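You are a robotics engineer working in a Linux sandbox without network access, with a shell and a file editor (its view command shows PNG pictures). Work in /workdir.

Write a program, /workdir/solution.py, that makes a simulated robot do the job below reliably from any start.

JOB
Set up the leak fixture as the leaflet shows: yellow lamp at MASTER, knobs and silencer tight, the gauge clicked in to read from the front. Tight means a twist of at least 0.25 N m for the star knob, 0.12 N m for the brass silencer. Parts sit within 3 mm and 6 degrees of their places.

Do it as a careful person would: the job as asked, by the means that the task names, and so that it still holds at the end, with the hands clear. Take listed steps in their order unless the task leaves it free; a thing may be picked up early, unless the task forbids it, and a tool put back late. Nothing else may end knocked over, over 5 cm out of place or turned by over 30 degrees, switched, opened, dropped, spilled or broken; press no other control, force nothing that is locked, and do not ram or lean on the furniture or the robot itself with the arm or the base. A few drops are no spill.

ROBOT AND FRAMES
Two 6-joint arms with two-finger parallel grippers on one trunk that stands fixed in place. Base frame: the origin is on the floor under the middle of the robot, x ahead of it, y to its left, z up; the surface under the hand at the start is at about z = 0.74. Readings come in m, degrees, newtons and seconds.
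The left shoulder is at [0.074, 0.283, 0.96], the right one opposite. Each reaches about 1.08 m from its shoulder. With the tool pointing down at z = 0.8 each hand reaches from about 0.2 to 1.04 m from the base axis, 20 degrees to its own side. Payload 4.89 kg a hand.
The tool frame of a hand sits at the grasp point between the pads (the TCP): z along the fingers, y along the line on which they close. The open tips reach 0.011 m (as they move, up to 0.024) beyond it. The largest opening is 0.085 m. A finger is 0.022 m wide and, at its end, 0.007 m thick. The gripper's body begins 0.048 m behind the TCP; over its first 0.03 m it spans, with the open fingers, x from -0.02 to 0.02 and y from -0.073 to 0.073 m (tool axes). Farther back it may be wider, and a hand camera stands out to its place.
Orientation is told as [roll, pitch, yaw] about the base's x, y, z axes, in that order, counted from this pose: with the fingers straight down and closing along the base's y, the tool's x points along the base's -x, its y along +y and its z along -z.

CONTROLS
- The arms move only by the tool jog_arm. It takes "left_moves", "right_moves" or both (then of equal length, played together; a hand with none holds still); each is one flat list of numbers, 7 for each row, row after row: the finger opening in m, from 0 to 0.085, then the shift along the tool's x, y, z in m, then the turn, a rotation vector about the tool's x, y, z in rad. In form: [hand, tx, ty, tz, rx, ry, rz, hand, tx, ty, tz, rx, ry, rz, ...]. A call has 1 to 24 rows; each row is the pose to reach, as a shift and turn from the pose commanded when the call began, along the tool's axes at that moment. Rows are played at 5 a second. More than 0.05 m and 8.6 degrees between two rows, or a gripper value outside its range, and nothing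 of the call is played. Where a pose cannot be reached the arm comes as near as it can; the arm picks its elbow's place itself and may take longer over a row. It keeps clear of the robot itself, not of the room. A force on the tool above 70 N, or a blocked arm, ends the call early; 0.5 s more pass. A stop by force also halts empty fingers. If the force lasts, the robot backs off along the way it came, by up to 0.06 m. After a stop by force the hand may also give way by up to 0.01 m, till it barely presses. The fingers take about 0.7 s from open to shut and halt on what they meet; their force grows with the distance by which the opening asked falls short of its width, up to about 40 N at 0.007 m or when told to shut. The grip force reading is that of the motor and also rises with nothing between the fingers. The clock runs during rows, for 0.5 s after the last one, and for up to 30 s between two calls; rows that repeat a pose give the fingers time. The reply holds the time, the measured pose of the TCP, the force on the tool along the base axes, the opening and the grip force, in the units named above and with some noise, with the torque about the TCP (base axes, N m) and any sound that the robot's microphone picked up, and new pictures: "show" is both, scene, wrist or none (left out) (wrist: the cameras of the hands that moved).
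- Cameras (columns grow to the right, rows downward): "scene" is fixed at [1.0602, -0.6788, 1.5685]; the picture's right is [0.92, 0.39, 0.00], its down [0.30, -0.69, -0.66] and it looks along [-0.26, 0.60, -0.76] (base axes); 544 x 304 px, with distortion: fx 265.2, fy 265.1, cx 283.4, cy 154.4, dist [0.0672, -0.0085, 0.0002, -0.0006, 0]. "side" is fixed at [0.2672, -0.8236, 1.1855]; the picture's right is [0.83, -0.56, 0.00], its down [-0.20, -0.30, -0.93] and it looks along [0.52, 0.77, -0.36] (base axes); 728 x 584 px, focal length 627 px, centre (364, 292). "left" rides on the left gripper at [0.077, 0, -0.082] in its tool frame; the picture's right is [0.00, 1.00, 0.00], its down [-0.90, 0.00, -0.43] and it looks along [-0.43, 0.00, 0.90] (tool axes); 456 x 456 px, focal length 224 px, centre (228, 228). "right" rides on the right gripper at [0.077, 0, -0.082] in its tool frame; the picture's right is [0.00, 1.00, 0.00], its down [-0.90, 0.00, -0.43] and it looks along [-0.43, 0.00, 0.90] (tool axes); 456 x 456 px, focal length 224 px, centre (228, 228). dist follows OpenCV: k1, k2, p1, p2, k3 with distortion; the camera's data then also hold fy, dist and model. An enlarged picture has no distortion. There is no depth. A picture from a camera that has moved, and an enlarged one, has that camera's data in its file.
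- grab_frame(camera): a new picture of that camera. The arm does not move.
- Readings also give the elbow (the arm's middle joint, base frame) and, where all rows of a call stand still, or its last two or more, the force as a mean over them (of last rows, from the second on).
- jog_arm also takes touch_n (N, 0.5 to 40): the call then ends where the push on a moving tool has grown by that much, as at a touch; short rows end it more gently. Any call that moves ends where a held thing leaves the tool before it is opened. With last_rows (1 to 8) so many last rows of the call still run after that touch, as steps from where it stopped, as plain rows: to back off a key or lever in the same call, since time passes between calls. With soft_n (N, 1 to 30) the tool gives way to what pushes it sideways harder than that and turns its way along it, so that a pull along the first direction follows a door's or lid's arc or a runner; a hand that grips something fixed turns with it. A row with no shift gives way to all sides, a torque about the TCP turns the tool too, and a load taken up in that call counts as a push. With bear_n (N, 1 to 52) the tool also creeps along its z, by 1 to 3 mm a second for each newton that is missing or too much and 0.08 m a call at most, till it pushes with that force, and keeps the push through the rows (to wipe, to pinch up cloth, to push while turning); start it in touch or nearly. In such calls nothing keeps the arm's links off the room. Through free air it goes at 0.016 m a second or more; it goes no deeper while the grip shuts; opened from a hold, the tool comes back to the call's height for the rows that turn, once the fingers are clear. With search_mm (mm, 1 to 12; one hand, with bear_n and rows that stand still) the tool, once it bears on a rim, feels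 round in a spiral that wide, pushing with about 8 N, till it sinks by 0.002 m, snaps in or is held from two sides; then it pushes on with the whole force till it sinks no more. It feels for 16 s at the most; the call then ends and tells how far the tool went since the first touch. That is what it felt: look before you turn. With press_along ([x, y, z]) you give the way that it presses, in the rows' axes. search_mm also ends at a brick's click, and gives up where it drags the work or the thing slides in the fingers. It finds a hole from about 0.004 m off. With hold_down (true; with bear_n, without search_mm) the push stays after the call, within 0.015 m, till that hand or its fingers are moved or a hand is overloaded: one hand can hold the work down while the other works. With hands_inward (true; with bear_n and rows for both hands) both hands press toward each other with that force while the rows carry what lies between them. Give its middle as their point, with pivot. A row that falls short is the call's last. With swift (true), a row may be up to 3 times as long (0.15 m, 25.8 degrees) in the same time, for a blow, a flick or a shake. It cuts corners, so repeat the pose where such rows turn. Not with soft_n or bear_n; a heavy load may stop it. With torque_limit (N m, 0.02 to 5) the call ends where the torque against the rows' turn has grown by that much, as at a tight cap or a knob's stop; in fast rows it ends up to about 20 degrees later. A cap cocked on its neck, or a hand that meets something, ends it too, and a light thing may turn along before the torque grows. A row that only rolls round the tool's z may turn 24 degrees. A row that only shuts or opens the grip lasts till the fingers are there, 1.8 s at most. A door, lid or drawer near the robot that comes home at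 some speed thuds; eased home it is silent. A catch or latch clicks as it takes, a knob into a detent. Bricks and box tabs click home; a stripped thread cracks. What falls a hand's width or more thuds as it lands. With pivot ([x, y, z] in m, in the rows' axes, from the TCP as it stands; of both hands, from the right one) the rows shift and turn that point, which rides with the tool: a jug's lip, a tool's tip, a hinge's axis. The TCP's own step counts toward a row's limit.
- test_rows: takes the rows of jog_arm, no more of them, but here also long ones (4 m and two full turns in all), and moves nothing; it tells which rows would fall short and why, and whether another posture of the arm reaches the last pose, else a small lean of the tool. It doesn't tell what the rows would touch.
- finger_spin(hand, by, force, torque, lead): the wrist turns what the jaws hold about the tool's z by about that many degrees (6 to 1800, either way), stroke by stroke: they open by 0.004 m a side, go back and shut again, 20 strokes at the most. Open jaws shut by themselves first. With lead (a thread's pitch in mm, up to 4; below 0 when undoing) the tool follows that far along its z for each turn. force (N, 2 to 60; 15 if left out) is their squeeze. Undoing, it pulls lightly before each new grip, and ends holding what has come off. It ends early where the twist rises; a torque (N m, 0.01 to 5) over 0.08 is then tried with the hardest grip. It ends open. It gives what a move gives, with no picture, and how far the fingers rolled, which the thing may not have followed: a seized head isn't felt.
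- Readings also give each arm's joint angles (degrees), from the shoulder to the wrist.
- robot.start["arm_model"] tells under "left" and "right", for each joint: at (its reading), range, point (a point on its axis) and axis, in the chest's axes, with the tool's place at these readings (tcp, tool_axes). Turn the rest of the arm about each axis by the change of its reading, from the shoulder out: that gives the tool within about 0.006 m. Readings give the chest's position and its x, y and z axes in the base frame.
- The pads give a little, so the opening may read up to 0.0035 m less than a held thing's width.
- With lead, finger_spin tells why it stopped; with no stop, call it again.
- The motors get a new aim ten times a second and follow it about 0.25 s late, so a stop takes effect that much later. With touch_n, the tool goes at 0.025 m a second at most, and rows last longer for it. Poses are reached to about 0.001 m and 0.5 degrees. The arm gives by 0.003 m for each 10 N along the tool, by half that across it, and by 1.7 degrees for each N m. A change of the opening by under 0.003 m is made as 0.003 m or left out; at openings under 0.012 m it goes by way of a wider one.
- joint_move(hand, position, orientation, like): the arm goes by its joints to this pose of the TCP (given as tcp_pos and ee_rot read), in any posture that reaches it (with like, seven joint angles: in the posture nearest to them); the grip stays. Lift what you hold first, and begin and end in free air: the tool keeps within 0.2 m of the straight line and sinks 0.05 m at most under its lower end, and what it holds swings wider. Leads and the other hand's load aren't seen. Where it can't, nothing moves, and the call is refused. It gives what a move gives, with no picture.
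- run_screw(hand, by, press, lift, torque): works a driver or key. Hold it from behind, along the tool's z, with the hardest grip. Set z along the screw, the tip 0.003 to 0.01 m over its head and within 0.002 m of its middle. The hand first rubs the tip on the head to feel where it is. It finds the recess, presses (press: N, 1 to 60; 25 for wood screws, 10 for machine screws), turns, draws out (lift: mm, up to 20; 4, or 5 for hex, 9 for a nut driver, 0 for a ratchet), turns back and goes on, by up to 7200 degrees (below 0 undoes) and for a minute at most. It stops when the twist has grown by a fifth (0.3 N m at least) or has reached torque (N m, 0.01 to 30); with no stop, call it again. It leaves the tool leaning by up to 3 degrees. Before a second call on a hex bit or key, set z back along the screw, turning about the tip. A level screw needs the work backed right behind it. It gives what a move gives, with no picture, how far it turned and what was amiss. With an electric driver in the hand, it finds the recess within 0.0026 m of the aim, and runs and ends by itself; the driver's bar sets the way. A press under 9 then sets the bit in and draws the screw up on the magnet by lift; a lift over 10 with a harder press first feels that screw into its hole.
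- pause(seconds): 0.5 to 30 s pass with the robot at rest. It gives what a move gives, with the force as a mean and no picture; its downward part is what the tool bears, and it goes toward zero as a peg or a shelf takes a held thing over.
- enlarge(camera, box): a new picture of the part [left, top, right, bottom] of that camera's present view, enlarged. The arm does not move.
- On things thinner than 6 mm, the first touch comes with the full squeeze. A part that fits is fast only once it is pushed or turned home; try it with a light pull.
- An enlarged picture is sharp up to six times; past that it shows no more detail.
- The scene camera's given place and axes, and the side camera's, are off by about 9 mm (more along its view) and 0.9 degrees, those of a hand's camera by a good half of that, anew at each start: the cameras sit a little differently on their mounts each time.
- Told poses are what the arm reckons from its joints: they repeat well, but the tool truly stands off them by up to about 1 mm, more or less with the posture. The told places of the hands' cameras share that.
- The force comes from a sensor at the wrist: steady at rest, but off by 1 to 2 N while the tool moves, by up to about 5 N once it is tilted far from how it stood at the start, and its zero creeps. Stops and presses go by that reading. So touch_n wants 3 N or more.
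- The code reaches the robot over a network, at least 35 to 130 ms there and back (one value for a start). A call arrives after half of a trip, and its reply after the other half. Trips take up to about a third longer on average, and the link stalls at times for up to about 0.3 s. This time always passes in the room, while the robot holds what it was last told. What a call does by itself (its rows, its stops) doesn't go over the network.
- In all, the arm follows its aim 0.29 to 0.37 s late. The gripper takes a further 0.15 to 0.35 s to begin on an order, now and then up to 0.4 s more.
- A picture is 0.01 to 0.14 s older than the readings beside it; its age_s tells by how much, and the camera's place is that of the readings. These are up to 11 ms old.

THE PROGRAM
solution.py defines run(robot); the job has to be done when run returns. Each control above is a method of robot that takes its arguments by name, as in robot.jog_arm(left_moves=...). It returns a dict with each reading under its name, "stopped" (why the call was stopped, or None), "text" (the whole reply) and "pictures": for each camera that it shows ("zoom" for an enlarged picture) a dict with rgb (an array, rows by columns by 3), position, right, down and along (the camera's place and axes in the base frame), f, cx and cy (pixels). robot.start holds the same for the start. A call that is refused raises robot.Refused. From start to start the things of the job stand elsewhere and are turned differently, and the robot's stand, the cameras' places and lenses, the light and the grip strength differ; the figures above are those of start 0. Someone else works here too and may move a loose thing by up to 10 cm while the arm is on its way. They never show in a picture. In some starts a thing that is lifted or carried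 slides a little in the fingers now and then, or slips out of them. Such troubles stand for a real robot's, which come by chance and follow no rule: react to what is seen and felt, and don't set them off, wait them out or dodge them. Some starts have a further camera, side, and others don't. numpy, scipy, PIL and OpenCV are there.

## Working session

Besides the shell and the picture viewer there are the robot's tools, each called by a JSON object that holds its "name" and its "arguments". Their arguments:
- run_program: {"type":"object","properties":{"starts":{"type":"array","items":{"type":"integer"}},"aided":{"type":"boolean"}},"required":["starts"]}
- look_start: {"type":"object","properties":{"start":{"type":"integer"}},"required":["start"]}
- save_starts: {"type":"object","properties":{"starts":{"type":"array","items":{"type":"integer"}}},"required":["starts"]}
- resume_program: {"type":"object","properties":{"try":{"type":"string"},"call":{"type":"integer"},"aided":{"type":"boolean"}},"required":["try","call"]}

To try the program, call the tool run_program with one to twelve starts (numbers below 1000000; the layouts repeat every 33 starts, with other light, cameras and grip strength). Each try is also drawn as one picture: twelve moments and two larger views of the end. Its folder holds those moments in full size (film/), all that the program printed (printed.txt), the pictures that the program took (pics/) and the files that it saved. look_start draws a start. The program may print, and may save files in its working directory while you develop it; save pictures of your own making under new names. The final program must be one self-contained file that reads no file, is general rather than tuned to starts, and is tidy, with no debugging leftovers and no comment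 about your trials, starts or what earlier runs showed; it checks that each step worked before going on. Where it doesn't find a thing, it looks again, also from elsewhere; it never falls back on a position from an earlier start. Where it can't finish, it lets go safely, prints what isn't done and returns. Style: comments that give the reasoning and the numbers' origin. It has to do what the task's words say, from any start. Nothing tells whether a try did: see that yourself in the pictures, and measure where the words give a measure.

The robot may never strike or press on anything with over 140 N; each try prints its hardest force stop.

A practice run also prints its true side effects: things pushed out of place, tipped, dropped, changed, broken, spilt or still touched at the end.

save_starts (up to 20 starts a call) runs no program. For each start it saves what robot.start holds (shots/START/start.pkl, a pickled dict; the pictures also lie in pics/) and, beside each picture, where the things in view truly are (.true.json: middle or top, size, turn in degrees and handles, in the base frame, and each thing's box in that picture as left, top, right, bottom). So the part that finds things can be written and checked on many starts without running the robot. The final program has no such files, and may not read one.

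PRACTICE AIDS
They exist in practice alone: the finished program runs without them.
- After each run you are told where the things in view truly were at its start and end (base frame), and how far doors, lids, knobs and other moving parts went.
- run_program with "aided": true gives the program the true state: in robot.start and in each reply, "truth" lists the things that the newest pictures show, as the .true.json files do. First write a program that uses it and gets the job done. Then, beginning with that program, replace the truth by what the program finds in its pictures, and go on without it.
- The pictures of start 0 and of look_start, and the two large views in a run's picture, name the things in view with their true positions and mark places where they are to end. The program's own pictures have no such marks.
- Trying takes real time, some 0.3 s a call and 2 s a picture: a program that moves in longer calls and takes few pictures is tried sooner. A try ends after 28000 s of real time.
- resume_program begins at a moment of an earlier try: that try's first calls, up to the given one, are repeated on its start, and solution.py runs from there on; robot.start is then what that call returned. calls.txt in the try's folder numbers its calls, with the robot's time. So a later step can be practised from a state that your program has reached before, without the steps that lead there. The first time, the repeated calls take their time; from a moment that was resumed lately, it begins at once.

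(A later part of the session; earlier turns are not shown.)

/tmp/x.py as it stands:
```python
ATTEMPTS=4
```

{"name": "run_program", "arguments": {"starts": [9,10,11,13], "aided": true}}

```text
start 9: the program ran to its end; ended at 1085 s after 543 calls; force stops 0; side effects: none; picture: runs/033_start9/film.png
truly, at the start (base frame, m): nylon nest middle [0.554, 0.196, 0.755], turned 98.0 degrees; seal ring middle [0.625, -0.307, 0.754], turned -95.0 degrees; master marker lamp middle [0.726, -0.077, 0.753], turned -73.0 degrees; test bell middle [0.688, 0.408, 0.758], turned 87.0 degrees; nylon nest middle [0.584, -0.008, 0.755], turned 53.0 degrees; seal ring middle [0.618, -0.396, 0.754], turned -95.0 degrees; marker lamp middle [0.74, 0.03, 0.753], turned 114.0 degrees; test bell middle [0.791, 0.232, 0.758], turned 0.0 degrees; clamp bar middle [0.648, -0.238, 0.747], turned 0.0 degrees; star knob middle [0.707, -0.394, 0.752], turned -120.0 degrees; star knob middle [0.815, -0.323, 0.752], turned 67.0 degrees; pressure gauge middle [1.018, 0.39, 0.761], turned -39.0 degrees; brass silencer middle [0.921, 0.227, 0.773], turned -85.0 degrees; fittings holder middle [0.918, 0.263, 0.75], turned -85.0 degrees; seal rest middle [0.621, -0.351, 0.746], turned -95.0 degrees
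truly, at the end (base frame, m): nylon nest middle [0.89, -0.005, 0.77], turned 93.0 degrees; seal ring middle [0.89, -0.005, 0.776], turned -76.0 degrees; master marker lamp middle [0.891, -0.005, 0.787], turned -62.0 degrees; test bell middle [0.89, -0.005, 0.797], turned 39.0 degrees; nylon nest middle [0.89, -0.095, 0.77], turned 71.0 degrees; seal ring middle [0.889, -0.095, 0.776], turned -109.0 degrees; marker lamp middle [0.89, -0.095, 0.787], turned 126.0 degrees; test bell middle [0.889, -0.094, 0.797], turned -25.0 degrees; clamp bar middle [0.89, -0.05, 0.822], turned 90.0 degrees; star knob middle [0.89, -0.162, 0.841], turned 46.0 degrees; star knob middle [0.89, 0.062, 0.841], turned -103.0 degrees; pressure gauge middle [0.89, 0.125, 0.791], turned -91.0 degrees; brass silencer middle [0.89, -0.225, 0.787], turned -19.0 degrees; seal rest middle [0.621, -0.351, 0.746], turned -95.0 degrees
r [0.5 0.4 0.7] 0.95 0.99 1.19 | truth-believed [-1.1 -0.6  1.3] yaw -108.0 tilt 0
[891.1] in hand silencer [ 0.2 -0.4 -0.1] 0.25 0.99 0.43 | truth-believed [-2.2 -0.4 -0.2] yaw -108.0 tilt 2
   [896.1] left p=[660.1  -0.8 770.7] w=21.1 gf=44.0 F=[ 0.7 -0.4  0.5] M=[ 0.05  0.08 -0.02] stop=stopped in row 8 (left hand): the force on the tool changed by as much as was asked; the c heard=None
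[913.5] inspect silencer [ 0.6609 -0.0005  0.74  ] [ 0.6582 -0.0009  0.74  ] 12.24 0.00 0.88 | truth-believed [-1.8 -0.6  0. ] yaw -108.0 tilt 0
[913.5] leg 6.98 right 24.24 0.00 False 
[917.2] hover silencer [0.1 0.1 0. ] -0.04 0.87 | truth-believed [ 0.8 -0.1  0. ] yaw -108.0 tilt 0
[934.5] in hand silencer [-1.5  0.8 -1.4] 0.76 0.94 1.19 | truth-believed [ 0.8 -0.4 -0.3] yaw -18.0 tilt 1
[936.8] in hand silencer [-0.1  0.   0.1] 0.35 0.95 0.21 | truth-believed [ 1.8 -1.   1.7] yaw -18.0 tilt 1
   [941.2] right p=[ 889.8 -224.7  803.9] w=20.8 gf=43.5 F=[-3.  1. -2.] M=[0.1  0.17 0.03] stop=stopped in row 5 (right hand): the force on the tool changed by as much as was asked; the  heard=None
[941.2] above its depth -0.01 
[941.2] above its depth -0.01 
   [945.7] right p=[ 888.6 -224.8  803.7] w=20.8 gf=43.8 F=[-2.5  1.7 -0.7] M=[0.09 0.05 0.02] stop=stopped in row 6 (right hand): the force on the tool changed by as much as was asked; the  heard=None
[945.7] pull True 0.00 
[950.6] turning right 10.00 132 84 
[964.2] stroke 976.80 83.82 0.04 None 
[971.2] stroke 892.88 83.89 0.04 None 
[978.9] stroke 808.89 84.09 0.04 None 
[985.8] stroke 724.80 83.91 0.05 None 
[992.6] stroke 640.79 84.21 0.04 None 
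[1000.1] stroke 556.38 84.17 0.05 None 
[1007.8] stroke 472.13 84.02 0.05 None 
[1016.1] stroke 388.11 84.29 0.03 None 
[1023.7] stroke 303.82 83.89 0.05 None 
[1031.6] stroke 219.93 84.06 0.03 None 
[1039.9] stroke 135.77 83.92 0.05 None 
[1049.0] stroke 51.85 84.06 -0.07 None 
   [1055.9] right p=[ 890.3 -225.6  799.9] w=21.1 gf=43.8 F=[ 1.  -0.3 -0.8] M=[ 0.11  0.08 -0.17] stop=stopped in row 3 (right hand): the torque grew by the amount asked; the commanded pose is  heard=None
[1055.9] stroke -32.19 7.37 -0.17 stopped in row 3 (right hand): the torque grew by the amount 
[1060.8] creep 9.45 0.18 
[1062.1] creep 12.45 0.22 
[1063.5] creep 15.57 0.23 
[1064.9] creep 18.47 0.23 
[1066.2] creep 21.17 0.53 
[1067.6] creep 24.17 0.42 
[1074.5] check silencer [-0.7 -0.1  0.3] [-0.4  0.4 37.1] 0.72 0 0.75 | truth-believed [ 1.  -0.4  0.5] yaw -19.0 tilt 0
The fixture is set up.

start 10: the program ran to its end; ended at 1048 s after 564 calls; force stops 0; side effects: none; picture: runs/033_start10/film.png
truly, at the start (base frame, m): nylon nest middle [0.74, 0.195, 0.755], turned 119.0 degrees; seal ring middle [0.635, -0.135, 0.754], turned -73.0 degrees; master marker lamp middle [0.784, -0.093, 0.753], turned 47.0 degrees; test bell middle [1.068, 0.315, 0.758], turned -102.0 degrees; nylon nest middle [0.612, 0.382, 0.755], turned 34.0 degrees; seal ring middle [0.661, -0.221, 0.754], turned -73.0 degrees; marker lamp middle [0.763, 0.078, 0.753], turned -109.0 degrees; test bell middle [0.788, 0.485, 0.758], turned 4.0 degrees; clamp bar middle [0.631, 0.115, 0.747], turned -106.0 degrees; star knob middle [0.755, -0.283, 0.752], turned 114.0 degrees; star knob middle [0.914, -0.376, 0.752], turned 48.0 degrees; pressure gauge middle [0.922, 0.389, 0.767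], turned -27.0 degrees; brass silencer middle [0.914, 0.326, 0.773], turned -97.0 degrees; seal rest middle [0.648, -0.178, 0.746], turned -73.0 degrees; fittings holder middle [0.918, 0.362, 0.75], turned -97.0 degrees
truly, at the end (base frame, m): nylon nest middle [0.89, 0.005, 0.77], turned 89.0 degrees; seal ring middle [0.89, 0.096, 0.776], turned -57.0 degrees; master marker lamp middle [0.89, 0.096, 0.787], turned 35.0 degrees; test bell middle [0.89, 0.005, 0.797], turned -113.0 degrees; nylon nest middle [0.89, 0.096, 0.77], turned -20.0 degrees; seal ring middle [0.891, 0.006, 0.776], turned -59.0 degrees; marker lamp middle [0.89, 0.006, 0.787], turned -120.0 degrees; test bell middle [0.891, 0.096, 0.797], turned -44.0 degrees; clamp bar middle [0.89, 0.051, 0.822], turned -90.0 degrees; star knob middle [0.89, 0.162, 0.841], turned -52.0 degrees; star knob middle [0.89, -0.062, 0.841], turned -141.0 degrees; pressure gauge middle [0.89, 0.225, 0.791], turned -91.0 degrees; brass silencer middle [0.89, -0.125, 0.787], turned -30.0 degrees; seal rest middle [0.648, -0.178, 0.746], turned -73.0 degrees; fittings holder middle [0.918, 0.362, 0.75], turned -97.0 degrees
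0 1.11 | truth-believed [-0.8  0.6 -0.9] yaw -127.0 tilt 0
[876.9] in hand silencer [ 0.2 -0.1  0.2] 0.28 1.00 0.45 | truth-believed [-0.1 -0.2  0.1] yaw -127.0 tilt 1
   [881.6] left p=[ 6.608e+02 -2.000e-01  7.716e+02] w=20.7 gf=39.0 F=[1.5 1.2 0.1] M=[-0.17  0.15  0.02] stop=stopped in row 8 (left hand): the force on the tool changed by as much as was asked; the c heard=None
[898.4] inspect silencer [0.6602 0.0001 0.74  ] [0.66   0.0003 0.74  ] -7.41 0.00 1.00 | truth-believed [-0.2  0.  -0. ] yaw -128.0 tilt 0
[898.4] leg 6.62 right 22.59 0.00 False 
[902.0] hover silencer [-0.   0.2  0. ] 0.07 1.00 | truth-believed [ 0.  -0.3  0. ] yaw -128.0 tilt 0
[916.5] in hand silencer [ 0.6  0.5 -1.3] 1.04 1.00 1.17 | truth-believed [ 0.7 -1.2  0.2] yaw -31.0 tilt 0
[918.7] in hand silencer [ 0.1  0.  -0.3] 0.33 1.00 0.35 | truth-believed [ 0.2 -2.1  1.3] yaw -30.0 tilt 1
   [921.5] right p=[ 889.5 -123.7  804.2] w=21.5 gf=39.1 F=[0.4 0.1 1.3] M=[ 0.05  0.   -0.01] stop=stopped in row 5 (right hand): the force on the tool changed by as much as was asked; the  heard=None
[921.5] above its depth 0.19 
[921.5] above its depth 0.19 
   [925.8] right p=[ 889.5 -123.7  803.9] w=21.5 gf=39.0 F=[-1.  -0.3 -0.3] M=[ 0.02 -0.05 -0.01] stop=stopped in row 5 (right hand): the force on the tool changed by as much as was asked; the  heard=None
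[925.8] pull True 0.00 
[930.0] turning right 20.00 126 96 
[943.0] stroke 976.80 95.87 0.01 None 
[949.6] stroke 880.84 96.36 -0.00 None 
[956.1] stroke 784.43 95.90 0.01 None 
[962.6] stroke 688.54 96.16 0.02 None 
[969.4] stroke 592.37 96.00 -0.02 None 
[975.7] stroke 496.34 96.27 -0.01 None 
[982.3] stroke 400.07 95.80 -0.02 None 
[988.8] stroke 304.27 96.00 0.02 None 
[995.5] stroke 208.14 96.07 0.00 None 
[1003.5] stroke 112.07 95.83 -0.01 None 
[1013.0] stroke 16.24 95.50 0.07 None 
   [1019.6] right p=[ 891.  -126.   802.2] w=21.5 gf=39.4 F=[ 1.4 -1.   1.1] M=[ 0.03  0.1  -0.21] stop=stopped in row 2 (right hand): the torque grew by the amount asked; the commanded pose is  heard=None
[1019.6] stroke -79.69 1.23 -0.21 stopped in row 2 (right hand): the torque grew by the amount 
[1023.9] creep 3.03 0.34 
[1025.1] creep 6.26 0.28 
[1026.4] creep 9.10 0.23 
[1027.7] creep 12.13 0.20 
[1028.9] creep 15.56 0.09 
[1030.2] creep 18.53 0.13 
[1031.5] creep 21.23 0.25 
[1032.7] creep 23.86 0.32 
[1038.2] check silencer [ 0.8  0.4 -1.8] [-1.1 -0.9 28.8] 0.73 0 1.00 | truth-believed [ 0.1 -1.3  0.3] yaw -30.0 tilt 0
The fixture is set up.

start 11: the program ran to its end; ended at 1075 s after 555 calls; force stops 0; side effects: none; picture: runs/033_start11/film.png
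truly, at the start (base frame, m): nylon nest middle [0.498, 0.105, 0.755], turned -43.0 degrees; seal ring middle [0.71, -0.398, 0.754], turned -88.0 degrees; master marker lamp middle [0.757, -0.226, 0.753], turned 11.0 degrees; test bell middle [0.776, 0.01, 0.758], turned -152.0 degrees; nylon nest middle [0.679, 0.157, 0.755], turned -111.0 degrees; seal ring middle [0.712, -0.487, 0.754], turned -88.0 degrees; marker lamp middle [0.773, -0.142, 0.753], turned -4.0 degrees; test bell middle [0.721, 0.268, 0.758], turned -119.0 degrees; clamp bar middle [0.622, -0.115, 0.747], turned 52.0 degrees; star knob middle [0.797, -0.429, 0.752], turned -71.0 degrees; star knob middle [1.038, -0.44, 0.752], turned -97.0 degrees; pressure gauge middle [0.866, 0.266, 0.767], turned -35.0 degrees; brass silencer middle [0.849, 0.204, 0.773], turned -105.0 degrees; fittings holder middle [0.858, 0.239, 0.75], turned -105.0 degrees; seal rest middle [0.711, -0.442, 0.746], turned -88.0 degrees
truly, at the end (base frame, m): nylon nest middle [0.89, -0.145, 0.77], turned 179.0 degrees; seal ring middle [0.889, -0.054, 0.776], turned -45.0 degrees; master marker lamp middle [0.89, -0.055, 0.787], turned 29.0 degrees; test bell middle [0.89, -0.145, 0.797], turned -146.0 degrees; nylon nest middle [0.89, -0.055, 0.77], turned -105.0 degrees; seal ring middle [0.89, -0.144, 0.776], turned -32.0 degrees; marker lamp middle [0.89, -0.145, 0.787], turned 21.0 degrees; test bell middle [0.89, -0.054, 0.797], turned -166.0 degrees; clamp bar middle [0.89, -0.099, 0.822], turned 90.0 degrees; star knob middle [0.89, 0.012, 0.841], turned 112.0 degrees; star knob middle [0.89, -0.212, 0.841], turned 73.0 degrees; pressure gauge middle [0.89, 0.075, 0.791], turned -90.0 degrees; brass silencer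 middle [0.89, -0.275, 0.787], turned -41.0 degrees; seal rest middle [0.711, -0.442, 0.746], turned -88.0 degrees; fittings holder middle [0.858, 0.239, 0.75], turned -105.0 degrees
 depth 4.97 
[877.5] above its depth -2.73 
   [879.4] left p=[889.6  76.5 810.3] w=41.2 gf=30.8 F=[-1.17 -5.16 18.56] M=[-0.13  0.27 -0.05] stop= heard=snap
[887.0] check gauge [-0.6 -0.5 -0. ] [-0.2 -0.3  3. ] 0.98 0 0.83 | truth-believed [-0.1 -1.  -0.1] yaw -88.0 tilt 0
[903.1] check gauge [-0.5 -0.6 -0.3] [-0.2 -0.3 -0. ] 0.98 0 0.78 | truth-believed [-0.1 -1.  -0.1] yaw -90.0 tilt 0
[903.1] ===== silencer -175 
STATE 12 call 464
[918.4] inspect silencer [0.85  0.206 0.754] [0.8498 0.2034 0.754 ] 14.12 0.00 0.88 | truth-believed [-1. -2.  0.] yaw -105.0 tilt 0
[918.4] leg 10.60 right 32.12 30.00 False 
[922.3] hover silencer [-0.1  0.   0. ] -0.03 0.81 | truth-believed [-0.8  0.6  0. ] yaw -105.0 tilt 0
[939.1] in hand silencer [ 0.5  0.6 -0.2] 0.80 0.86 0.63 | truth-believed [-0.4  0.4 -0.1] yaw -41.0 tilt 1
   [943.4] right p=[ 891.  -282.2  806.3] w=20.7 gf=31.5 F=[2.  0.9 1.7] M=[-0.19  0.22  0.18] stop=stopped in row 5 (right hand): the force on the tool changed by as much as was asked; the  heard=None
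[943.4] above its depth 0.56 
[943.4] above its depth 0.56 
   [947.7] right p=[ 884.6 -279.5  806.2] w=20.7 gf=31.8 F=[ 0.  -0.2 -1.2] M=[-0.09  0.31  0.03] stop=stopped in row 5 (right hand): the force on the tool changed by as much as was asked; the  heard=None
[947.7] pull True 0.00 
[951.8] turning right 20.00 132 96 
[964.8] stroke 976.80 95.92 0.05 None 
[971.4] stroke 880.88 96.09 0.07 None 
[978.4] stroke 784.79 96.02 0.06 None 
[985.4] stroke 688.57 96.02 0.04 None 
[992.0] stroke 592.55 96.52 0.04 None 
[999.4] stroke 495.92 96.15 0.05 None 
[1005.9] stroke 399.77 96.59 0.05 None 
[1013.1] stroke 302.99 96.19 0.04 None 
[1020.3] stroke 206.60 95.79 0.01 None 
[1028.9] stroke 110.71 95.95 0.02 None 
[1037.5] stroke 14.92 95.79 0.07 None 
   [1044.0] right p=[ 891.2 -277.8  802. ] w=21.7 gf=32.0 F=[1.6 1.  0.7] M=[-0.04  0.17 -0.11] stop=stopped in row 3 (right hand): the torque grew by the amount asked; the commanded pose is  heard=None
[1044.0] stroke -80.86 14.82 -0.11 stopped in row 3 (right hand): the torque grew by the amount 
[1048.3] creep 16.89 0.22 
[1049.6] creep 19.69 0.23 
[1050.9] creep 22.72 0.22 
[1052.2] creep 25.92 0.21 
[1053.5] creep 28.89 0.11 
[1054.8] creep 32.02 0.08 
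[1056.1] creep 35.02 0.06 
[1057.4] creep 37.79 0.14 
[1058.7] creep 40.82 0.28 
[1059.9] creep 43.82 0.29 
[1065.7] check silencer [ 0.3 -1.   0.1] [-1.2 -0.  12.5] 0.71 0 1.00 | truth-believed [-0.4  0.4 -0.4] yaw -41.0 tilt 0
The fixture is set up.

start 13: the program ran to its end; ended at 1203 s after 600 calls; force stops 0; side effects: none; picture: runs/033_start13/film.png
truly, at the start (base frame, m): nylon nest middle [0.615, 0.3, 0.755], turned -161.0 degrees; seal ring middle [0.691, -0.265, 0.754], turned -101.0 degrees; master marker lamp middle [0.748, -0.075, 0.753], turned -6.0 degrees; test bell middle [0.783, 0.207, 0.758], turned -7.0 degrees; nylon nest middle [0.852, -0.017, 0.755], turned -114.0 degrees; seal ring middle [0.675, -0.353, 0.754], turned -101.0 degrees; marker lamp middle [0.834, 0.111, 0.753], turned 2.0 degrees; test bell middle [0.794, 0.5, 0.758], turned 5.0 degrees; clamp bar middle [0.661, 0.028, 0.747], turned 157.0 degrees; star knob middle [0.825, -0.371, 0.752], turned 50.0 degrees; star knob middle [0.918, -0.333, 0.752], turned -113.0 degrees; pressure gauge middle [1.032, 0.411, 0.761], turned -102.0 degrees; brass silencer middle [0.873, 0.255, 0.773], turned -86.0 degrees; seal rest middle [0.683, -0.309, 0.746], turned -101.0 degrees; fittings holder middle [0.87, 0.291, 0.75], turned -86.0 degrees
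truly, at the end (base frame, m): nylon nest middle [0.94, 0.045, 0.77], turned 139.0 degrees; seal ring middle [0.94, 0.046, 0.776], turned -75.0 degrees; master marker lamp middle [0.94, 0.046, 0.787], turned -31.0 degrees; test bell middle [0.94, -0.045, 0.797], turned 5.0 degrees; nylon nest middle [0.94, -0.045, 0.77], turned -60.0 degrees; seal ring middle [0.94, -0.046, 0.776], turned -114.0 degrees; marker lamp middle [0.94, -0.045, 0.787], turned 26.0 degrees; test bell middle [0.939, 0.046, 0.797], turned -54.0 degrees; clamp bar middle [0.94, 0.0, 0.822], turned 90.0 degrees; star knob middle [0.94, -0.112, 0.841], turned -143.0 degrees; star knob middle [0.94, 0.112, 0.841], turned -61.0 degrees; pressure gauge middle [0.94, 0.175, 0.791], turned -90.0 degrees; brass silencer middle [0.94, -0.175, 0.787], turned 0.0 degrees; seal rest middle [0.683, -0.309, 0.746], turned -101.0 degrees; fittings holder middle [0.87, 0.291, 0.75], turned -86.0 degrees
 -0.5 -0.1] 1.24 0.97 0.89 | truth-believed [-0.2 -0.1  0.5] yaw -96.0 tilt 0
   [999.5] left p=[6.598e+02 1.000e-01 7.709e+02] w=21.2 gf=38.1 F=[-0.3 -0.7  1.1] M=[ 0.04 -0.06  0.02] stop=stopped in row 9 (left hand): the force on the tool changed by as much as was asked; the c heard=None
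[1017.2] inspect silencer [0.6598 0.0002 0.7395] [0.6594 0.0006 0.74  ] 23.65 0.00 0.82 | truth-believed [ 0.2 -0.1  0.5] yaw -96.0 tilt 0
[1017.2] leg 8.35 right 23.65 0.00 False 
[1020.9] hover silencer [-0.1  0.1  0. ] 0.19 0.86 | truth-believed [ 0.6 -0.6  0. ] yaw -96.0 tilt 0
[1037.0] in hand silencer [-0.1  0.4 -2.1] 1.24 0.99 1.41 | truth-believed [ 0.9 -0.7 -1. ] yaw 1.0 tilt 0
[1039.3] in hand silencer [ 0.1  0.6 -0.3] 0.42 0.98 0.50 | truth-believed [ 0.4 -1.3  0.9] yaw 0.0 tilt 1
   [1043.8] right p=[ 939.5 -174.4  804.7] w=21.6 gf=38.5 F=[-0.2  1.4  0.2] M=[-0.15 -0.09  0.01] stop=stopped in row 6 (right hand): the force on the tool changed by as much as was asked; the  heard=None
[1043.8] above its depth -0.86 
[1043.8] above its depth -0.86 
   [1048.1] right p=[ 939.5 -174.4  804.5] w=21.6 gf=38.3 F=[-1.6  1.1 -0.9] M=[-0.16 -0.13  0.01] stop=stopped in row 5 (right hand): the force on the tool changed by as much as was asked; the  heard=None
[1048.1] pull True 0.00 
[1052.6] turning right 40.00 276 72 
[1068.0] stroke 976.80 71.48 -0.07 None 
[1075.1] stroke 904.72 71.78 0.03 None 
[1082.7] stroke 832.84 71.85 -0.05 None 
[1090.0] stroke 760.99 71.79 -0.03 None 
[1096.4] stroke 688.86 71.75 -0.03 None 
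[1103.2] stroke 616.51 71.95 -0.10 None 
[1109.8] stroke 544.45 71.59 -0.06 None 
[1116.7] stroke 472.26 72.05 -0.09 None 
[1123.8] stroke 400.22 71.76 -0.06 None 
[1131.2] stroke 328.35 71.82 -0.11 None 
[1139.5] stroke 256.34 71.89 -0.03 None 
[1146.3] stroke 184.41 72.13 -0.09 None 
[1153.9] stroke 112.19 71.89 0.02 None 
[1163.8] stroke 40.30 71.72 0.04 None 
   [1170.6] right p=[ 936.  -184.2  801. ] w=21.2 gf=37.4 F=[0.8 0.5 1.2] M=[-0.11  0.05 -0.03] stop=stopped in row 5 (right hand): the torque grew by the amount asked; the commanded pose is  heard=None
[1170.6] stroke -31.42 26.21 -0.02 stopped in row 5 (right hand): the torque grew by the amount 
[1175.3] creep 28.04 0.37 
[1176.6] creep 31.14 0.30 
[1178.0] creep 34.11 0.28 
[1179.3] creep 37.58 0.17 
[1180.7] creep 40.61 0.19 
[1182.0] creep 43.48 0.16 
[1192.2] check silencer [-0.1  0.1 -1.1] [-0.5  0.4 -2.6] 0.73 0 0.71 | truth-believed [ 0.  -0.4 -0.4] yaw 0.0 tilt 0
The fixture is set up.
```

```bash
cd /workdir; dev/odd runs/033_*
```

```text
#### runs/033_start10
[28.7] plate left [0.8904 0.0512 0.7631] 0.19 [-0.4 -5.5  3.9 -3.1  4.8 -6. ] 1.31 0.79
[57.1] plate right [0.8896 0.0513 0.7617] 0.10 [-1.9  4.3  5.6 -1.6 -2.4 -2.1] 1.34 0.90
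[427.6] leg 12.19 right 0.26 0.00 True
[497.4] turning left 0.00 78 168
[600.9] creep 83.29 0.08
[602.1] creep 86.29 0.11
[603.4] creep 89.29 -0.03
[604.7] creep 92.19 0.14
[605.9] creep 95.39 0.22
[607.2] creep 98.39 0.06
[608.5] creep 101.19 0.24
[609.7] creep 103.99 0.45
[611.0] creep 107.09 0.58
[612.3] creep 109.89 0.65
[613.5] creep 112.69 0.37
[614.8] creep 115.49 0.48
[616.0] creep 118.49 0.57
[668.5] turning right 10.00 102 156
[771.7] creep 38.71 0.33
[772.9] creep 41.83 0.43
[774.2] creep 44.83 0.32
[775.5] creep 47.71 0.31
[776.7] creep 50.50 0.40
[778.1] creep 53.50 0.48
[779.4] creep 56.40 0.64
[780.7] creep 59.70 0.45
[781.9] creep 62.70 0.54
[854.8] leg 12.63 left 5.13 0.00 True
[930.0] turning right 20.00 126 96
[1023.9] creep 3.03 0.34
[1025.1] creep 6.26 0.28
[1026.4] creep 9.10 0.23
[1027.7] creep 12.13 0.20
[1028.9] creep 15.56 0.09
[1030.2] creep 18.53 0.13
[1031.5] creep 21.23 0.25
[1032.7] creep 23.86 0.32
The fixture is set up.
#### runs/033_start11
[28.7] plate left [ 0.8905 -0.099   0.7621] 0.13 [-5.3 -1.8 -0.4  1.5  4.7 -3.9] 1.27 0.85
[58.1] plate right [ 0.8904 -0.1004  0.7624] 0.02 [  0.    1.5   5.    1.8  -4.7 -13.2] 1.32 0.89
[423.2] in hand bar [ 0.  -0.3 -2.1] 0.76 0.76 4.39 | truth-believed [-0.7  0.9 -0.5] yaw 90.0 tilt 0
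[478.0] turning left 30.00 42 132
[602.8] creep 16.08 0.20
[604.1] creep 18.93 0.27
[605.4] creep 21.88 0.30
[606.7] creep 24.78 0.38
[608.0] creep 27.78 0.38
[609.3] creep 30.48 0.40
[610.6] creep 33.43 0.59
[611.9] creep 36.23 0.71
[613.2] creep 39.18 0.49
   [648.6] right p=[ 861.  -375.8  798. ] w=0.0 gf=25.0 F=[0.2 0.  0.4] M=[0.   0.09 0.01] stop=stopped in row 12 (right hand): the held thing left the tool; the commanded pose is now th heard=None
knob: stopped in row 12 (right hand): the held thing left the tool; the commanded pose is now the measured one
[651.5] holds 0.00 37.00 26.10
[657.4] moved knob [ 0.8631 -0.3754  0.74  ] [ 0.91 -0.4   0.74] 0.00 1.03
[692.2] turning right 0.00 90 168
[797.3] creep 83.12 0.34
[798.6] creep 86.12 0.38
[799.9] creep 89.02 0.22
[801.2] creep 92.02 0.25
[802.5] creep 95.02 0.52
[803.8] creep 98.02 0.50
[805.1] creep 101.02 0.47
[806.4] creep 103.82 0.31
[807.6] creep 107.02 0.27
[808.9] creep 110.22 0.22
[810.4] creep 113.12 0.27
[811.7] creep 116.42 0.10
[813.0] creep 119.32 0.27
[814.3] creep 121.82 0.42
[951.8] turning right 20.00 132 96
[1048.3] creep 16.89 0.22
[1049.6] creep 19.69 0.23
[1050.9] creep 22.72 0.22
[1052.2] creep 25.92 0.21
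[1053.5] creep 28.89 0.11
[1054.8] creep 32.02 0.08
[1056.1] creep 35.02 0.06
[1057.4] creep 37.79 0.14
[1058.7] creep 40.82 0.28
[1059.9] creep 43.82 0.29
The fixture is set up.
#### runs/033_start13
[28.8] plate left [0.9401 0.0002 0.7624] 0.04 [-3.   0.7  6.2 -2.4 -6.2 -8.1] 1.19 0.80
[58.4] plate right [0.9395 0.0004 0.7624] 0.15 [ 0.2  3.4  2.7 13.7  0.3 -4.2] 1.29 0.73
[464.7] in hand bar [ 0.2  1.2 -0.5] 0.16 0.76 1.60 | truth-believed [-0.1  0.9 -0.7] yaw 90.0 tilt 0
[485.5] leg 14.60 right -4.81 0.00 True
   [501.1] right p=[ 794.4 -172.4  787.3] w=0.0 gf=27.3 F=[-0.2  0.6 -0.4] M=[-0.07 -0.02  0.  ] stop=stopped in row 10 (right hand): the held thing left the tool; the commanded pose is now th heard=N
knob: stopped in row 10 (right hand): the held thing left the tool; the commanded pose is now the measured one
[504.1] holds 0.00 37.00 26.60
[520.9] moved knob [ 0.7942 -0.1721  0.74  ] [ 0.832 -0.208  0.74 ] 0.00 1.02
[523.3] inspect knob [ 0.832 -0.208  0.74 ] [ 0.8335 -0.2103  0.74  ] 52.21 0.00 0.30 | truth-believed [ 2. -4.  3.] yaw -112.0 tilt 45
[537.7] hunt knob [ 0.832 -0.208  0.765] [ 0.832 -0.208  0.765]
[546.7] examine knob [ 0.8 -0.2  0.8] 55.69 44.47 0.89 [array([ 0.832, -0.208,  0.765]), array([ 0.832, -0.21 ,  0. | truth-believed [ 0.1 -0.4  0.1] yaw -112.0 tilt 45
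[571.0] hover knob [0.1 0.9 0. ] -0.23 0.92 | truth-believed [ 0.1 -0.4  0.1] yaw -112.0 tilt 45
[589.5] in hand knob [-1.1 -0.2 -0.4] 2.13 0.82 1.60 | truth-believed [-1.  -0.5 -0.3] yaw 175.0 tilt 1
[605.0] turning left 30.00 48 132
[724.5] creep 14.44 0.09
[725.9] creep 17.29 0.27
[727.2] creep 20.04 0.26
[728.6] creep 23.19 0.50
[729.9] creep 26.09 0.41
[731.3] creep 28.94 0.66
[732.6] creep 31.84 0.69
[734.0] creep 34.54 0.72
[735.3] creep 37.54 0.70
[786.7] turning right 30.00 84 132
[908.0] creep 9.80 0.16
[909.3] creep 12.50 0.28
[910.6] creep 15.45 0.26
[912.0] creep 18.40 0.29
[913.5] creep 21.15 0.39
[914.9] creep 24.10 0.49
[916.2] creep 26.85 0.46
[917.5] creep 29.85 0.72
[918.9] creep 32.81 0.59
[920.2] creep 35.86 0.61
[975.5] leg 14.36 left -1.80 0.00 True
[1052.6] turning right 40.00 276 72
[1175.3] creep 28.04 0.37
[1176.6] creep 31.14 0.30
[1178.0] creep 34.11 0.28
[1179.3] creep 37.58 0.17
[1180.7] creep 40.61 0.19
[1182.0] creep 43.48 0.16
The fixture is set up.
#### runs/033_start9
[30.0] plate left [ 0.8906 -0.049   0.7623] -0.09 [-3.9 -0.6 -2.4 -5.   3.5 -2.2] 1.27 0.84
[59.7] plate right [ 0.8893 -0.0496  0.7615] -0.11 [-4.4 -3.7 -3.4 -5.1  4.   7.5] 1.27 0.72
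[495.5] turning left 10.00 54 156
[616.2] creep 31.98 0.28
[617.6] creep 34.88 0.34
[619.0] creep 37.79 0.16
[620.3] creep 40.79 0.28
[621.7] creep 43.79 0.48
[623.1] creep 46.49 0.56
[624.4] creep 49.39 0.58
[625.8] creep 52.29 0.66
[627.1] creep 55.23 0.51
[677.9] turning right 0.00 90 168
[786.3] creep 84.89 0.25
[787.7] creep 87.79 -0.10
[789.0] creep 90.69 0.31
[790.4] creep 93.79 0.00
[791.8] creep 96.59 0.19
[793.1] creep 99.59 0.37
[794.5] creep 102.69 0.28
[795.9] creep 105.29 0.34
[797.2] creep 108.29 0.31
[798.6] creep 111.09 0.31
[800.9] creep 114.29 0.36
[802.3] creep 116.89 0.63
[803.6] creep 119.89 0.57
[805.0] creep 122.79 0.69
[867.5] leg 12.99 left -1.50 0.00 True
[950.6] turning right 10.00 132 84
[1060.8] creep 9.45 0.18
[1062.1] creep 12.45 0.22
[1063.5] creep 15.57 0.23
[1064.9] creep 18.47 0.23
[1066.2] creep 21.17 0.53
[1067.6] creep 24.17 0.42
The fixture is set up.
```

View /workdir/runs/033_start13/film.png

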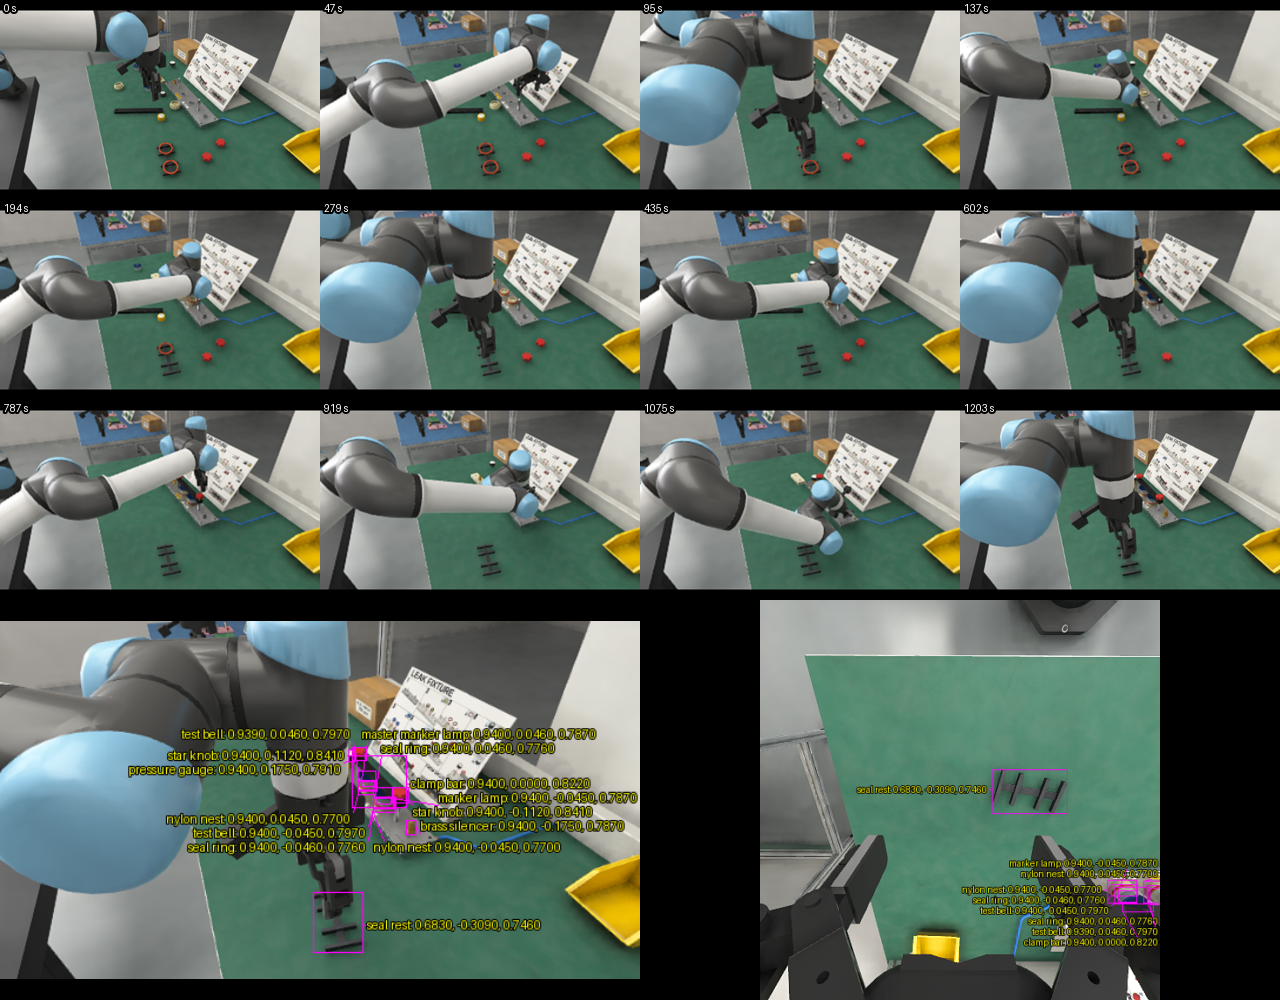

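```bash
cd /workdir; for s in 0 2 4; do echo == $s; grep -n "STATE 8" -A14 runs/031_start$s/printed.txt | cut -c1-190; done; sed -n 385,425p runs/031_start2/calls.txt | tr '\n' ';'
```

```text
== 0
147:STATE 8 call 382
148-[805.6] inspect bar [ 0.608 -0.09   0.74 ] [ 0.609  -0.0879  0.74  ] 23.06 0.00 0.95 | truth-believed [1. 2. 0.] yaw -157.0 tilt 0
149-[805.6] leg 8.59 right 23.06 15.00 False 
150-[810.1] hover bar [0.4 0.3 0. ] -0.01 0.98 | truth-believed [ 0.  -0.1  0. ] yaw -157.0 tilt 0
151-DROPPED at [ 0.893 -0.056  0.922] 4
152-bar: dropped on purpose
153-[833.4] holds 0.00 28.00 32.10 
154-[836.5] check bar [ 1.7 -1.2  1. ] [-1.5  1.1 -1.7] 0.09 0 5.25 | truth-believed [133.6 -11.4 -75.3] yaw -90.0 tilt 180
155-[841.7] moved bar [ 0.8935 -0.0534  0.74  ] [ 1.012 -0.036  0.74 ] 0.00 0.66 
156-[845.3] inspect bar [ 1.012 -0.036  0.74 ] [ 1.0171 -0.036   0.74  ] 97.40 0.00 0.12 | truth-believed [ 12. -26.   0.] yaw -90.0 tilt 180
157-[849.0] hunt bar [ 1.012 -0.036  0.765] [ 1.018 -0.056  0.765] 
158-[854.8] examine bar [ 1.  -0.1  0.8] -82.63 96.95 0.81 [array([ 1.018, -0.068,  0.765]), array([ 1.018, -0.072,  0. | truth-believed [ 4.5  0.6 -9.8] yaw -90.0 tilt 180
159-[886.3] dragged [-40.   0.   0.] 
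160-[891.0] hunt bar [ 0.9915 -0.0626  0.765 ] [ 1.016 -0.066  0.765] 
161-[896.5] examine bar [ 1.  -0.1  0.7] 90.34 0.00 0.87 [array([ 1.018, -0.068,  0.765]), array([ 1.02 , -0.07 ,  0. | truth-believed [-1.8  0.4  0. ] yaw -90.0 tilt 180
== 2
152:STATE 8 call 393
153-[781.2] inspect bar [ 0.63  -0.234  0.74 ] [ 0.6312 -0.2339  0.74  ] 174.44 0.00 0.96 | truth-believed [ 1. -0.  0.] yaw -5.0 tilt 0
154-[781.2] leg 8.65 right -5.56 15.00 False 
155-[786.0] hover bar [ 0. -0.  0.] -0.06 0.99 | truth-believed [-0.2 -0.1  0. ] yaw -5.0 tilt 0
156-DROPPED at [ 0.893 -0.054  0.924] 4
157-bar: dropped on purpose
158-[809.4] holds 0.00 28.00 28.00 
159-[812.6] check bar [ 1.8 -4.2  0.3] [ 2.5  1.9 -2.6] 0.10 0 10.63 | truth-believed [101.7 -11.6 -75.1] yaw 96.0 tilt 180
160-[817.7] moved bar [ 0.8935 -0.0519  0.74  ] [ 0.996 -0.054  0.74 ] 0.00 1.00 
161-[821.3] inspect bar [ 0.996 -0.054  0.74 ] [ 0.9932 -0.0604  0.74  ] 95.55 0.00 0.80 | truth-believed [-4. -7.  0.] yaw 96.0 tilt 180
162-bar: there is no room to grip it
163-[827.6] inspect bar [ 0.9932 -0.0604  0.74  ] [ 0.9926 -0.0605  0.74  ] 95.58 0.00 0.86 | truth-believed [-1.2 -0.6  0. ] yaw 96.0 tilt 180
164-bar: there is no room to grip it
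165-[833.7] inspect bar [ 0.9926 -0.0605  0.74  ] [ 0.9926 -0.0605  0.74  ] 95.57 0.00 0.85 | truth-believed [-0.6 -0.5  0. ] yaw 96.0 tilt 180
166-bar: there is no room to grip it
== 4
186:STATE 8 call 447
187-[872.1] inspect bar [0.6  0.05 0.74] [0.6013 0.0523 0.74  ] 31.07 0.00 0.81 | truth-believed [1. 2. 0.] yaw 31.0 tilt 0
188-[872.1] leg 8.87 left 31.07 15.00 False 
189-[877.2] hover bar [-0.6 -0.7  0. ] -0.02 0.93 | truth-believed [-0.3 -0.3  0. ] yaw 31.0 tilt 0
190-DROPPED at [0.89  0.043 0.923] 11
191-bar: dropped on purpose
192-[904.2] holds 0.00 28.00 33.10 
193-[907.6] check bar [-1.3 -0.4 -1.2] [-0.2 -2.5  0.1] 0.10 0 5.17 | truth-believed [ 97.7 -19.7 -74.5] yaw -87.0 tilt 180
194-[912.9] moved bar [0.8905 0.0411 0.74  ] [0.99  0.062 0.74 ] 0.00 1.01 
195-[916.7] inspect bar [0.99  0.062 0.74 ] [0.9861 0.0623 0.74  ] 92.63 0.00 0.47 | truth-believed [ -2. -31.   0.] yaw -87.0 tilt 180
196-[920.3] hunt bar [0.99  0.062 0.765] [0.978 0.034 0.765] 
197-[926.4] examine bar [1.  0.  0.8] 93.20 32.67 0.74 [array([0.98 , 0.036, 0.765]), array([0.982, 0.04 , 0.765])] | truth-believed [ 1.4 -1.3 -7.2] yaw -87.0 tilt 180
198-bar: there is no room to grip it
199-[945.5] hunt bar [0.9866 0.0323 0.765 ] [0.978 0.034 0.765] 
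200-[951.5] examine bar [1.  0.  0.8] 93.41 32.51 0.76 [array([0.98 , 0.036, 0.765]), array([0.982, 0.04 , 0.765])] | truth-believed [ 1.4 -1.2 -7.6] yaw -87.0 tilt 180
385 764.1 s jog_arm;386 764.1 s enlarge;387 765.4 s jog_arm;388 766.6 s jog_arm;389 770.4 s jog_arm;390 771.8 s jog_arm;391 773.3 s jog_arm;392 776.5 s jog_arm;393 776.6 s enlarge;394 781.2 s jog_arm;395 781.2 s grab_frame;396 781.7 s enlarge;397 786.0 s jog_arm;398 786.0 s enlarge;399 787.3 s jog_arm;400 788.6 s jog_arm;401 791.0 s jog_arm;402 792.4 s jog_arm;403 794.5 s jog_arm;404 799.5 s jog_arm;405 800.6 s jog_arm;406 802.2 s jog_arm;407 803.5 s jog_arm;408 805.1 s jog_arm;409 809.4 s jog_arm;410 812.6 s jog_arm;411 812.6 s enlarge;412 817.7 s jog_arm;413 817.8 s grab_frame;414 821.3 s jog_arm;415 821.3 s grab_frame;416 821.8 s enlarge;417 823.4 s jog_arm;418 824.8 s jog_arm;419 827.6 s jog_arm;420 827.6 s grab_frame;421 828.0 s enlarge;422 829.6 s jog_arm;423 831.0 s jog_arm;424 833.7 s jog_arm;425 833.7 s grab_frame;
```

```bash
cd /workdir/dev; printf "RESUME=('031_start2',8)\ndel STEPS[9:]\nATTEMPTS=3\n" > /tmp/x.py; ./mk /tmp/x.py
```

```text
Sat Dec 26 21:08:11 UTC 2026
```

{"name": "resume_program", "arguments": {"try": "031_start2", "call": 409, "aided": true}}

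```text
start 2: the program ran to its end; ended at 1057 s after 73 calls; force stops 0; side effects: none; picture: runs/034_start2/film.png
truly, at the start (base frame, m): nylon nest middle [0.579, 0.332, 0.755], turned 16.0 degrees; seal ring middle [0.66, -0.325, 0.754], turned -79.0 degrees; master marker lamp middle [0.738, -0.166, 0.753], turned 4.0 degrees; test bell middle [0.914, 0.375, 0.758], turned -97.0 degrees; nylon nest middle [0.568, 0.082, 0.755], turned 76.0 degrees; seal ring middle [0.676, -0.414, 0.754], turned -79.0 degrees; marker lamp middle [0.783, 0.054, 0.753], turned 166.0 degrees; test bell middle [0.731, -0.066, 0.758], turned 129.0 degrees; clamp bar middle [0.631, -0.234, 0.747], turned -5.0 degrees; star knob middle [0.751, -0.327, 0.752], turned -96.0 degrees; star knob middle [0.809, -0.369, 0.752], turned -102.0 degrees; pressure gauge middle [0.806, 0.335, 0.767], turned -16.0 degrees; brass silencer middle [0.811, 0.271, 0.773], turned -86.0 degrees; seal rest middle [0.668, -0.37, 0.746], turned -79.0 degrees
truly, at the end (base frame, m): nylon nest middle [0.89, -0.005, 0.77], turned -34.0 degrees; seal ring middle [0.89, -0.004, 0.776], turned -63.0 degrees; master marker lamp middle [0.89, -0.005, 0.787], turned 9.0 degrees; test bell middle [0.89, -0.004, 0.797], turned -136.0 degrees; nylon nest middle [0.89, -0.095, 0.77], turned 73.0 degrees; seal ring middle [0.89, -0.095, 0.776], turned 53.0 degrees; marker lamp middle [0.891, -0.095, 0.787], turned 167.0 degrees; test bell middle [0.891, -0.094, 0.797], turned 64.0 degrees; clamp bar middle [0.992, -0.061, 0.747], turned 96.0 degrees; star knob middle [0.751, -0.327, 0.752], turned -96.0 degrees; star knob middle [0.809, -0.369, 0.752], turned -102.0 degrees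; pressure gauge middle [0.806, 0.335, 0.767], turned -16.0 degrees; brass silencer middle [0.811, 0.271, 0.773], turned -86.0 degrees; seal rest middle [0.668, -0.37, 0.746], turned -79.0 degrees; fittings holder middle [0.808, 0.307, 0.75], turned -86.0 degrees
ATE 8 call 393
[816.0] inspect bar [ 0.63  -0.234  0.74 ] [ 0.63  -0.234  0.74 ] 176.00 0.00 0.00 | truth-believed [362. 173.   0.] yaw 96.0 tilt 180
[820.1] hunt bar [ 0.63  -0.234  0.765] [ 0.664 -0.378  0.765] 
[828.2] examine bar [ 0.7 -0.4  0.8] 85.32 87.84 0.36 [array([ 0.672, -0.386,  0.765]), array([ 0.67 , -0.386,  0. | truth-believed [322.8 325.6  -8.6] yaw 96.0 tilt 180
[828.2] hunt bar [ 0.63  -0.234  0.765] [ 0.664 -0.366  0.765] 
[853.9] examine bar [ 0.7 -0.4  0.8] 91.65 87.99 0.37 [array([ 0.672, -0.38 ,  0.765]), array([ 0.668, -0.376,  0. | truth-believed [323.7 318.8  -7.9] yaw 96.0 tilt 180
[853.9] hunt bar [ 0.63  -0.234  0.765] [ 0.664 -0.37   0.765] 
[880.4] examine bar [ 0.7 -0.4  0.8] 73.92 88.46 0.37 [array([ 0.672, -0.388,  0.765]), array([ 0.668, -0.384,  0. | truth-believed [322.8 325.2  -8.9] yaw 96.0 tilt 180
[901.1] hunt bar [ 0.6   -0.15   0.765] [ 0.658 -0.344  0.765] 
[909.2] examine bar [ 0.7 -0.4  0.8] 84.98 87.63 0.36 [array([ 0.67 , -0.386,  0.765]), array([ 0.67 , -0.38 ,  0. | truth-believed [323.6 321.8  -8.7] yaw 96.0 tilt 180
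[909.2] hunt bar [ 0.6   -0.15   0.765] [ 0.66  -0.366  0.765] 
[933.4] examine bar [ 0.7 -0.4  0.8] 86.05 86.80 0.36 [array([ 0.67 , -0.382,  0.765]), array([ 0.67 , -0.374,  0. | truth-believed [324.4 317.4  -9.2] yaw 96.0 tilt 180
[933.4] hunt bar [ 0.6   -0.15   0.765] [ 0.66  -0.366  0.765] 
[959.4] examine bar [ 0.7 -0.4  0.8] 88.55 87.39 0.35 [array([ 0.67 , -0.38 ,  0.765]), array([ 0.668, -0.374,  0. | truth-believed [324.6 316.1  -8.5] yaw 96.0 tilt 180
[980.5] hunt bar [ 0.6   -0.45   0.765] [ 0.668 -0.418  0.765] 
[988.7] examine bar [ 0.7 -0.4  0.8] 111.17 83.74 0.17 [array([ 0.67 , -0.378,  0.765]), array([ 0.668, -0.364,  0. | truth-believed [327.9 313.1 -32.3] yaw 96.0 tilt 180
[988.7] hunt bar [ 0.6   -0.45   0.765] None 
[1010.6] hunt bar [ 0.88  -0.15   0.765] [ 0.986 -0.066  0.765] 
[1016.1] examine bar [ 1.  -0.1  0.7] 95.57 0.00 0.82 [array([ 0.986, -0.062,  0.765]), array([ 0.988, -0.07 ,  0. | truth-believed [-1.  -0.7  0. ] yaw 96.0 tilt 180
bar: there is no room to grip it
[1038.0] inspect bar [ 0.993  -0.0603  0.74  ] [ 0.9931 -0.0602  0.74  ] 95.61 0.00 0.90 | truth-believed [-1.  -0.7  0. ] yaw 96.0 tilt 180
bar: there is no room to grip it
[1044.6] inspect bar [ 0.9931 -0.0602  0.74  ] [ 0.9931 -0.0606  0.74  ] 95.60 0.00 0.91 | truth-believed [-1.1 -0.8  0. ] yaw 96.0 tilt 180
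bar: there is no room to grip it
Stopped: the bar could not be fitted. Not done: bar
```

```bash
cd /workdir/dev; grep -n "STATE 9\|STATE 10\|STATE 11\|STATE 12" ../runs/033_start9/printed.txt ../runs/033_start13/printed.txt; cat t36.py | head -70
```

```text
../runs/033_start9/printed.txt:116:STATE 9 call 232
../runs/033_start9/printed.txt:150:STATE 10 call 316
../runs/033_start9/printed.txt:188:STATE 11 call 401
../runs/033_start9/printed.txt:200:STATE 12 call 427
../runs/033_start13/printed.txt:113:STATE 9 call 239
../runs/033_start13/printed.txt:159:STATE 10 call 361
../runs/033_start13/printed.txt:196:STATE 11 call 454
../runs/033_start13/printed.txt:207:STATE 12 call 477
"""offline herding of parts that lie behind the plate"""
from replay import *
import time, multiprocessing as mp
runs=['020_start5','020_start6','020_start7','020_start15','021_start9','021_start10','017_start3','017_start4','025_start17','025_start18','025_start19','022_start13']
rng=np.random.default_rng(int(sys.argv[2]))
def cases(n):
    out=[]
    while len(out)<n:
        run=runs[rng.integers(len(runs))]; k=8 if sys.argv[3]=='bar' else int(rng.choice([0,1,2,3,4,5,6,7,9,10,11,12]))
        name,y,z=STEPS[k]; b,arms=state(run,k); kind=KINDS[name]; place=shift(0,y*MM,z*MM)
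        parts=[t for t in b.things if t.name==name and t.loose]
        if not parts: continue
        part=max(parts,key=lambda p:p.pose[1,3]*place[1,3]); h=b.heights(part)[0]
        for _ in range(50):
            xy=(arms[0].plate@place)[:2,3]+[rng.uniform(.06,.15),rng.normal()*.03]; yaw=rng.uniform(0,360)
            how=rng.choice(['up','side','flip'],p=[.3,.5,.2]) if name not in ('gauge','silencer') else 'side'
            if name=='knob': how=rng.choice(['tilt','flip'])
            if name in FLAT: how='up'
            if name=='bar': yaw=90+rng.normal()*4
            if how=='up': pose=shift(*xy,BENCH)@turn('z',yaw)
            elif how=='flip': pose=shift(*xy,BENCH+kind.height*MM)@turn('z',yaw)@turn('y',180)
            elif how=='tilt': pose=shift(*xy,BENCH)@turn('z',yaw)@turn('y',58)@turn('z',rng.uniform(0,60))
            else: pose=lying(np.r_[xy,0],yaw,kind)@turn('z',rng.uniform(0,60))
            P=Thing(name,pose).points(); pose=raised(pose,BENCH-min(P[:,2].min(),apply(pose,kind.height*MM*UP)[2])); P=Thing(name,pose).points()
            if h[cells(P)].max()<BENCH+0.003: break
        else: continue
        out.append((run,k,pose,str(how)))
    return out
def job(c):
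    run,k,pose,how=c
    name,y,z=STEPS[k]; b,arms=state(run,k); place=shift(0,y*MM,z*MM)@turn('z',90*(name=='bar'))
    part=max([t for t in b.things if t.name==name and t.loose],key=lambda p:p.pose[1,3]*place[1,3]); part.pose=pose
    tr=[part.middle()]; res='loop'
    for i in range(14):
        if plan(b,part,place,arms).cost<np.inf: res='ok'; break
        try: arm,p,past,way=plan_dragging(b,part,arms)
        except Trouble: res='noroom'; break
        part.pose=shift(*way)@part.pose; tr.append(part.middle())
    h=b.heights()[0]; m=mapimg(h,1)
    for a,c2 in zip(tr,tr[1:]+tr[-1:]):
        f=lambda p:(int(MAP_SIZE[1]-cells(p)[1]),int(MAP_SIZE[0]-cells(p)[0]))
        cv2.line(m,f(a),f(c2),(255,255,255)); cv2.circle(m,f(a),2,(255,255,255))
    m=m[40:280,90:540].copy(); cv2.putText(m,f'{run[4:]} {name} {how} {res} {len(tr)-1}',(3,230),0,.5,(255,255,255))
    return res,len(tr)-1,m
if __name__=='__main__':
    C=cases(int(sys.argv[1]))
    with mp.Pool(2) as p: out=p.map(job,C)
    import collections; print(collections.Counter((o[0],o[1]) for o in out))
    ims=[o[2] for o in sorted(out,key=lambda o:(o[0]=='ok',-o[1])) if o[0]!='ok' or o[1]][:20]
    cv2.imwrite('/tmp/a.png',mont(ims,4))
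```

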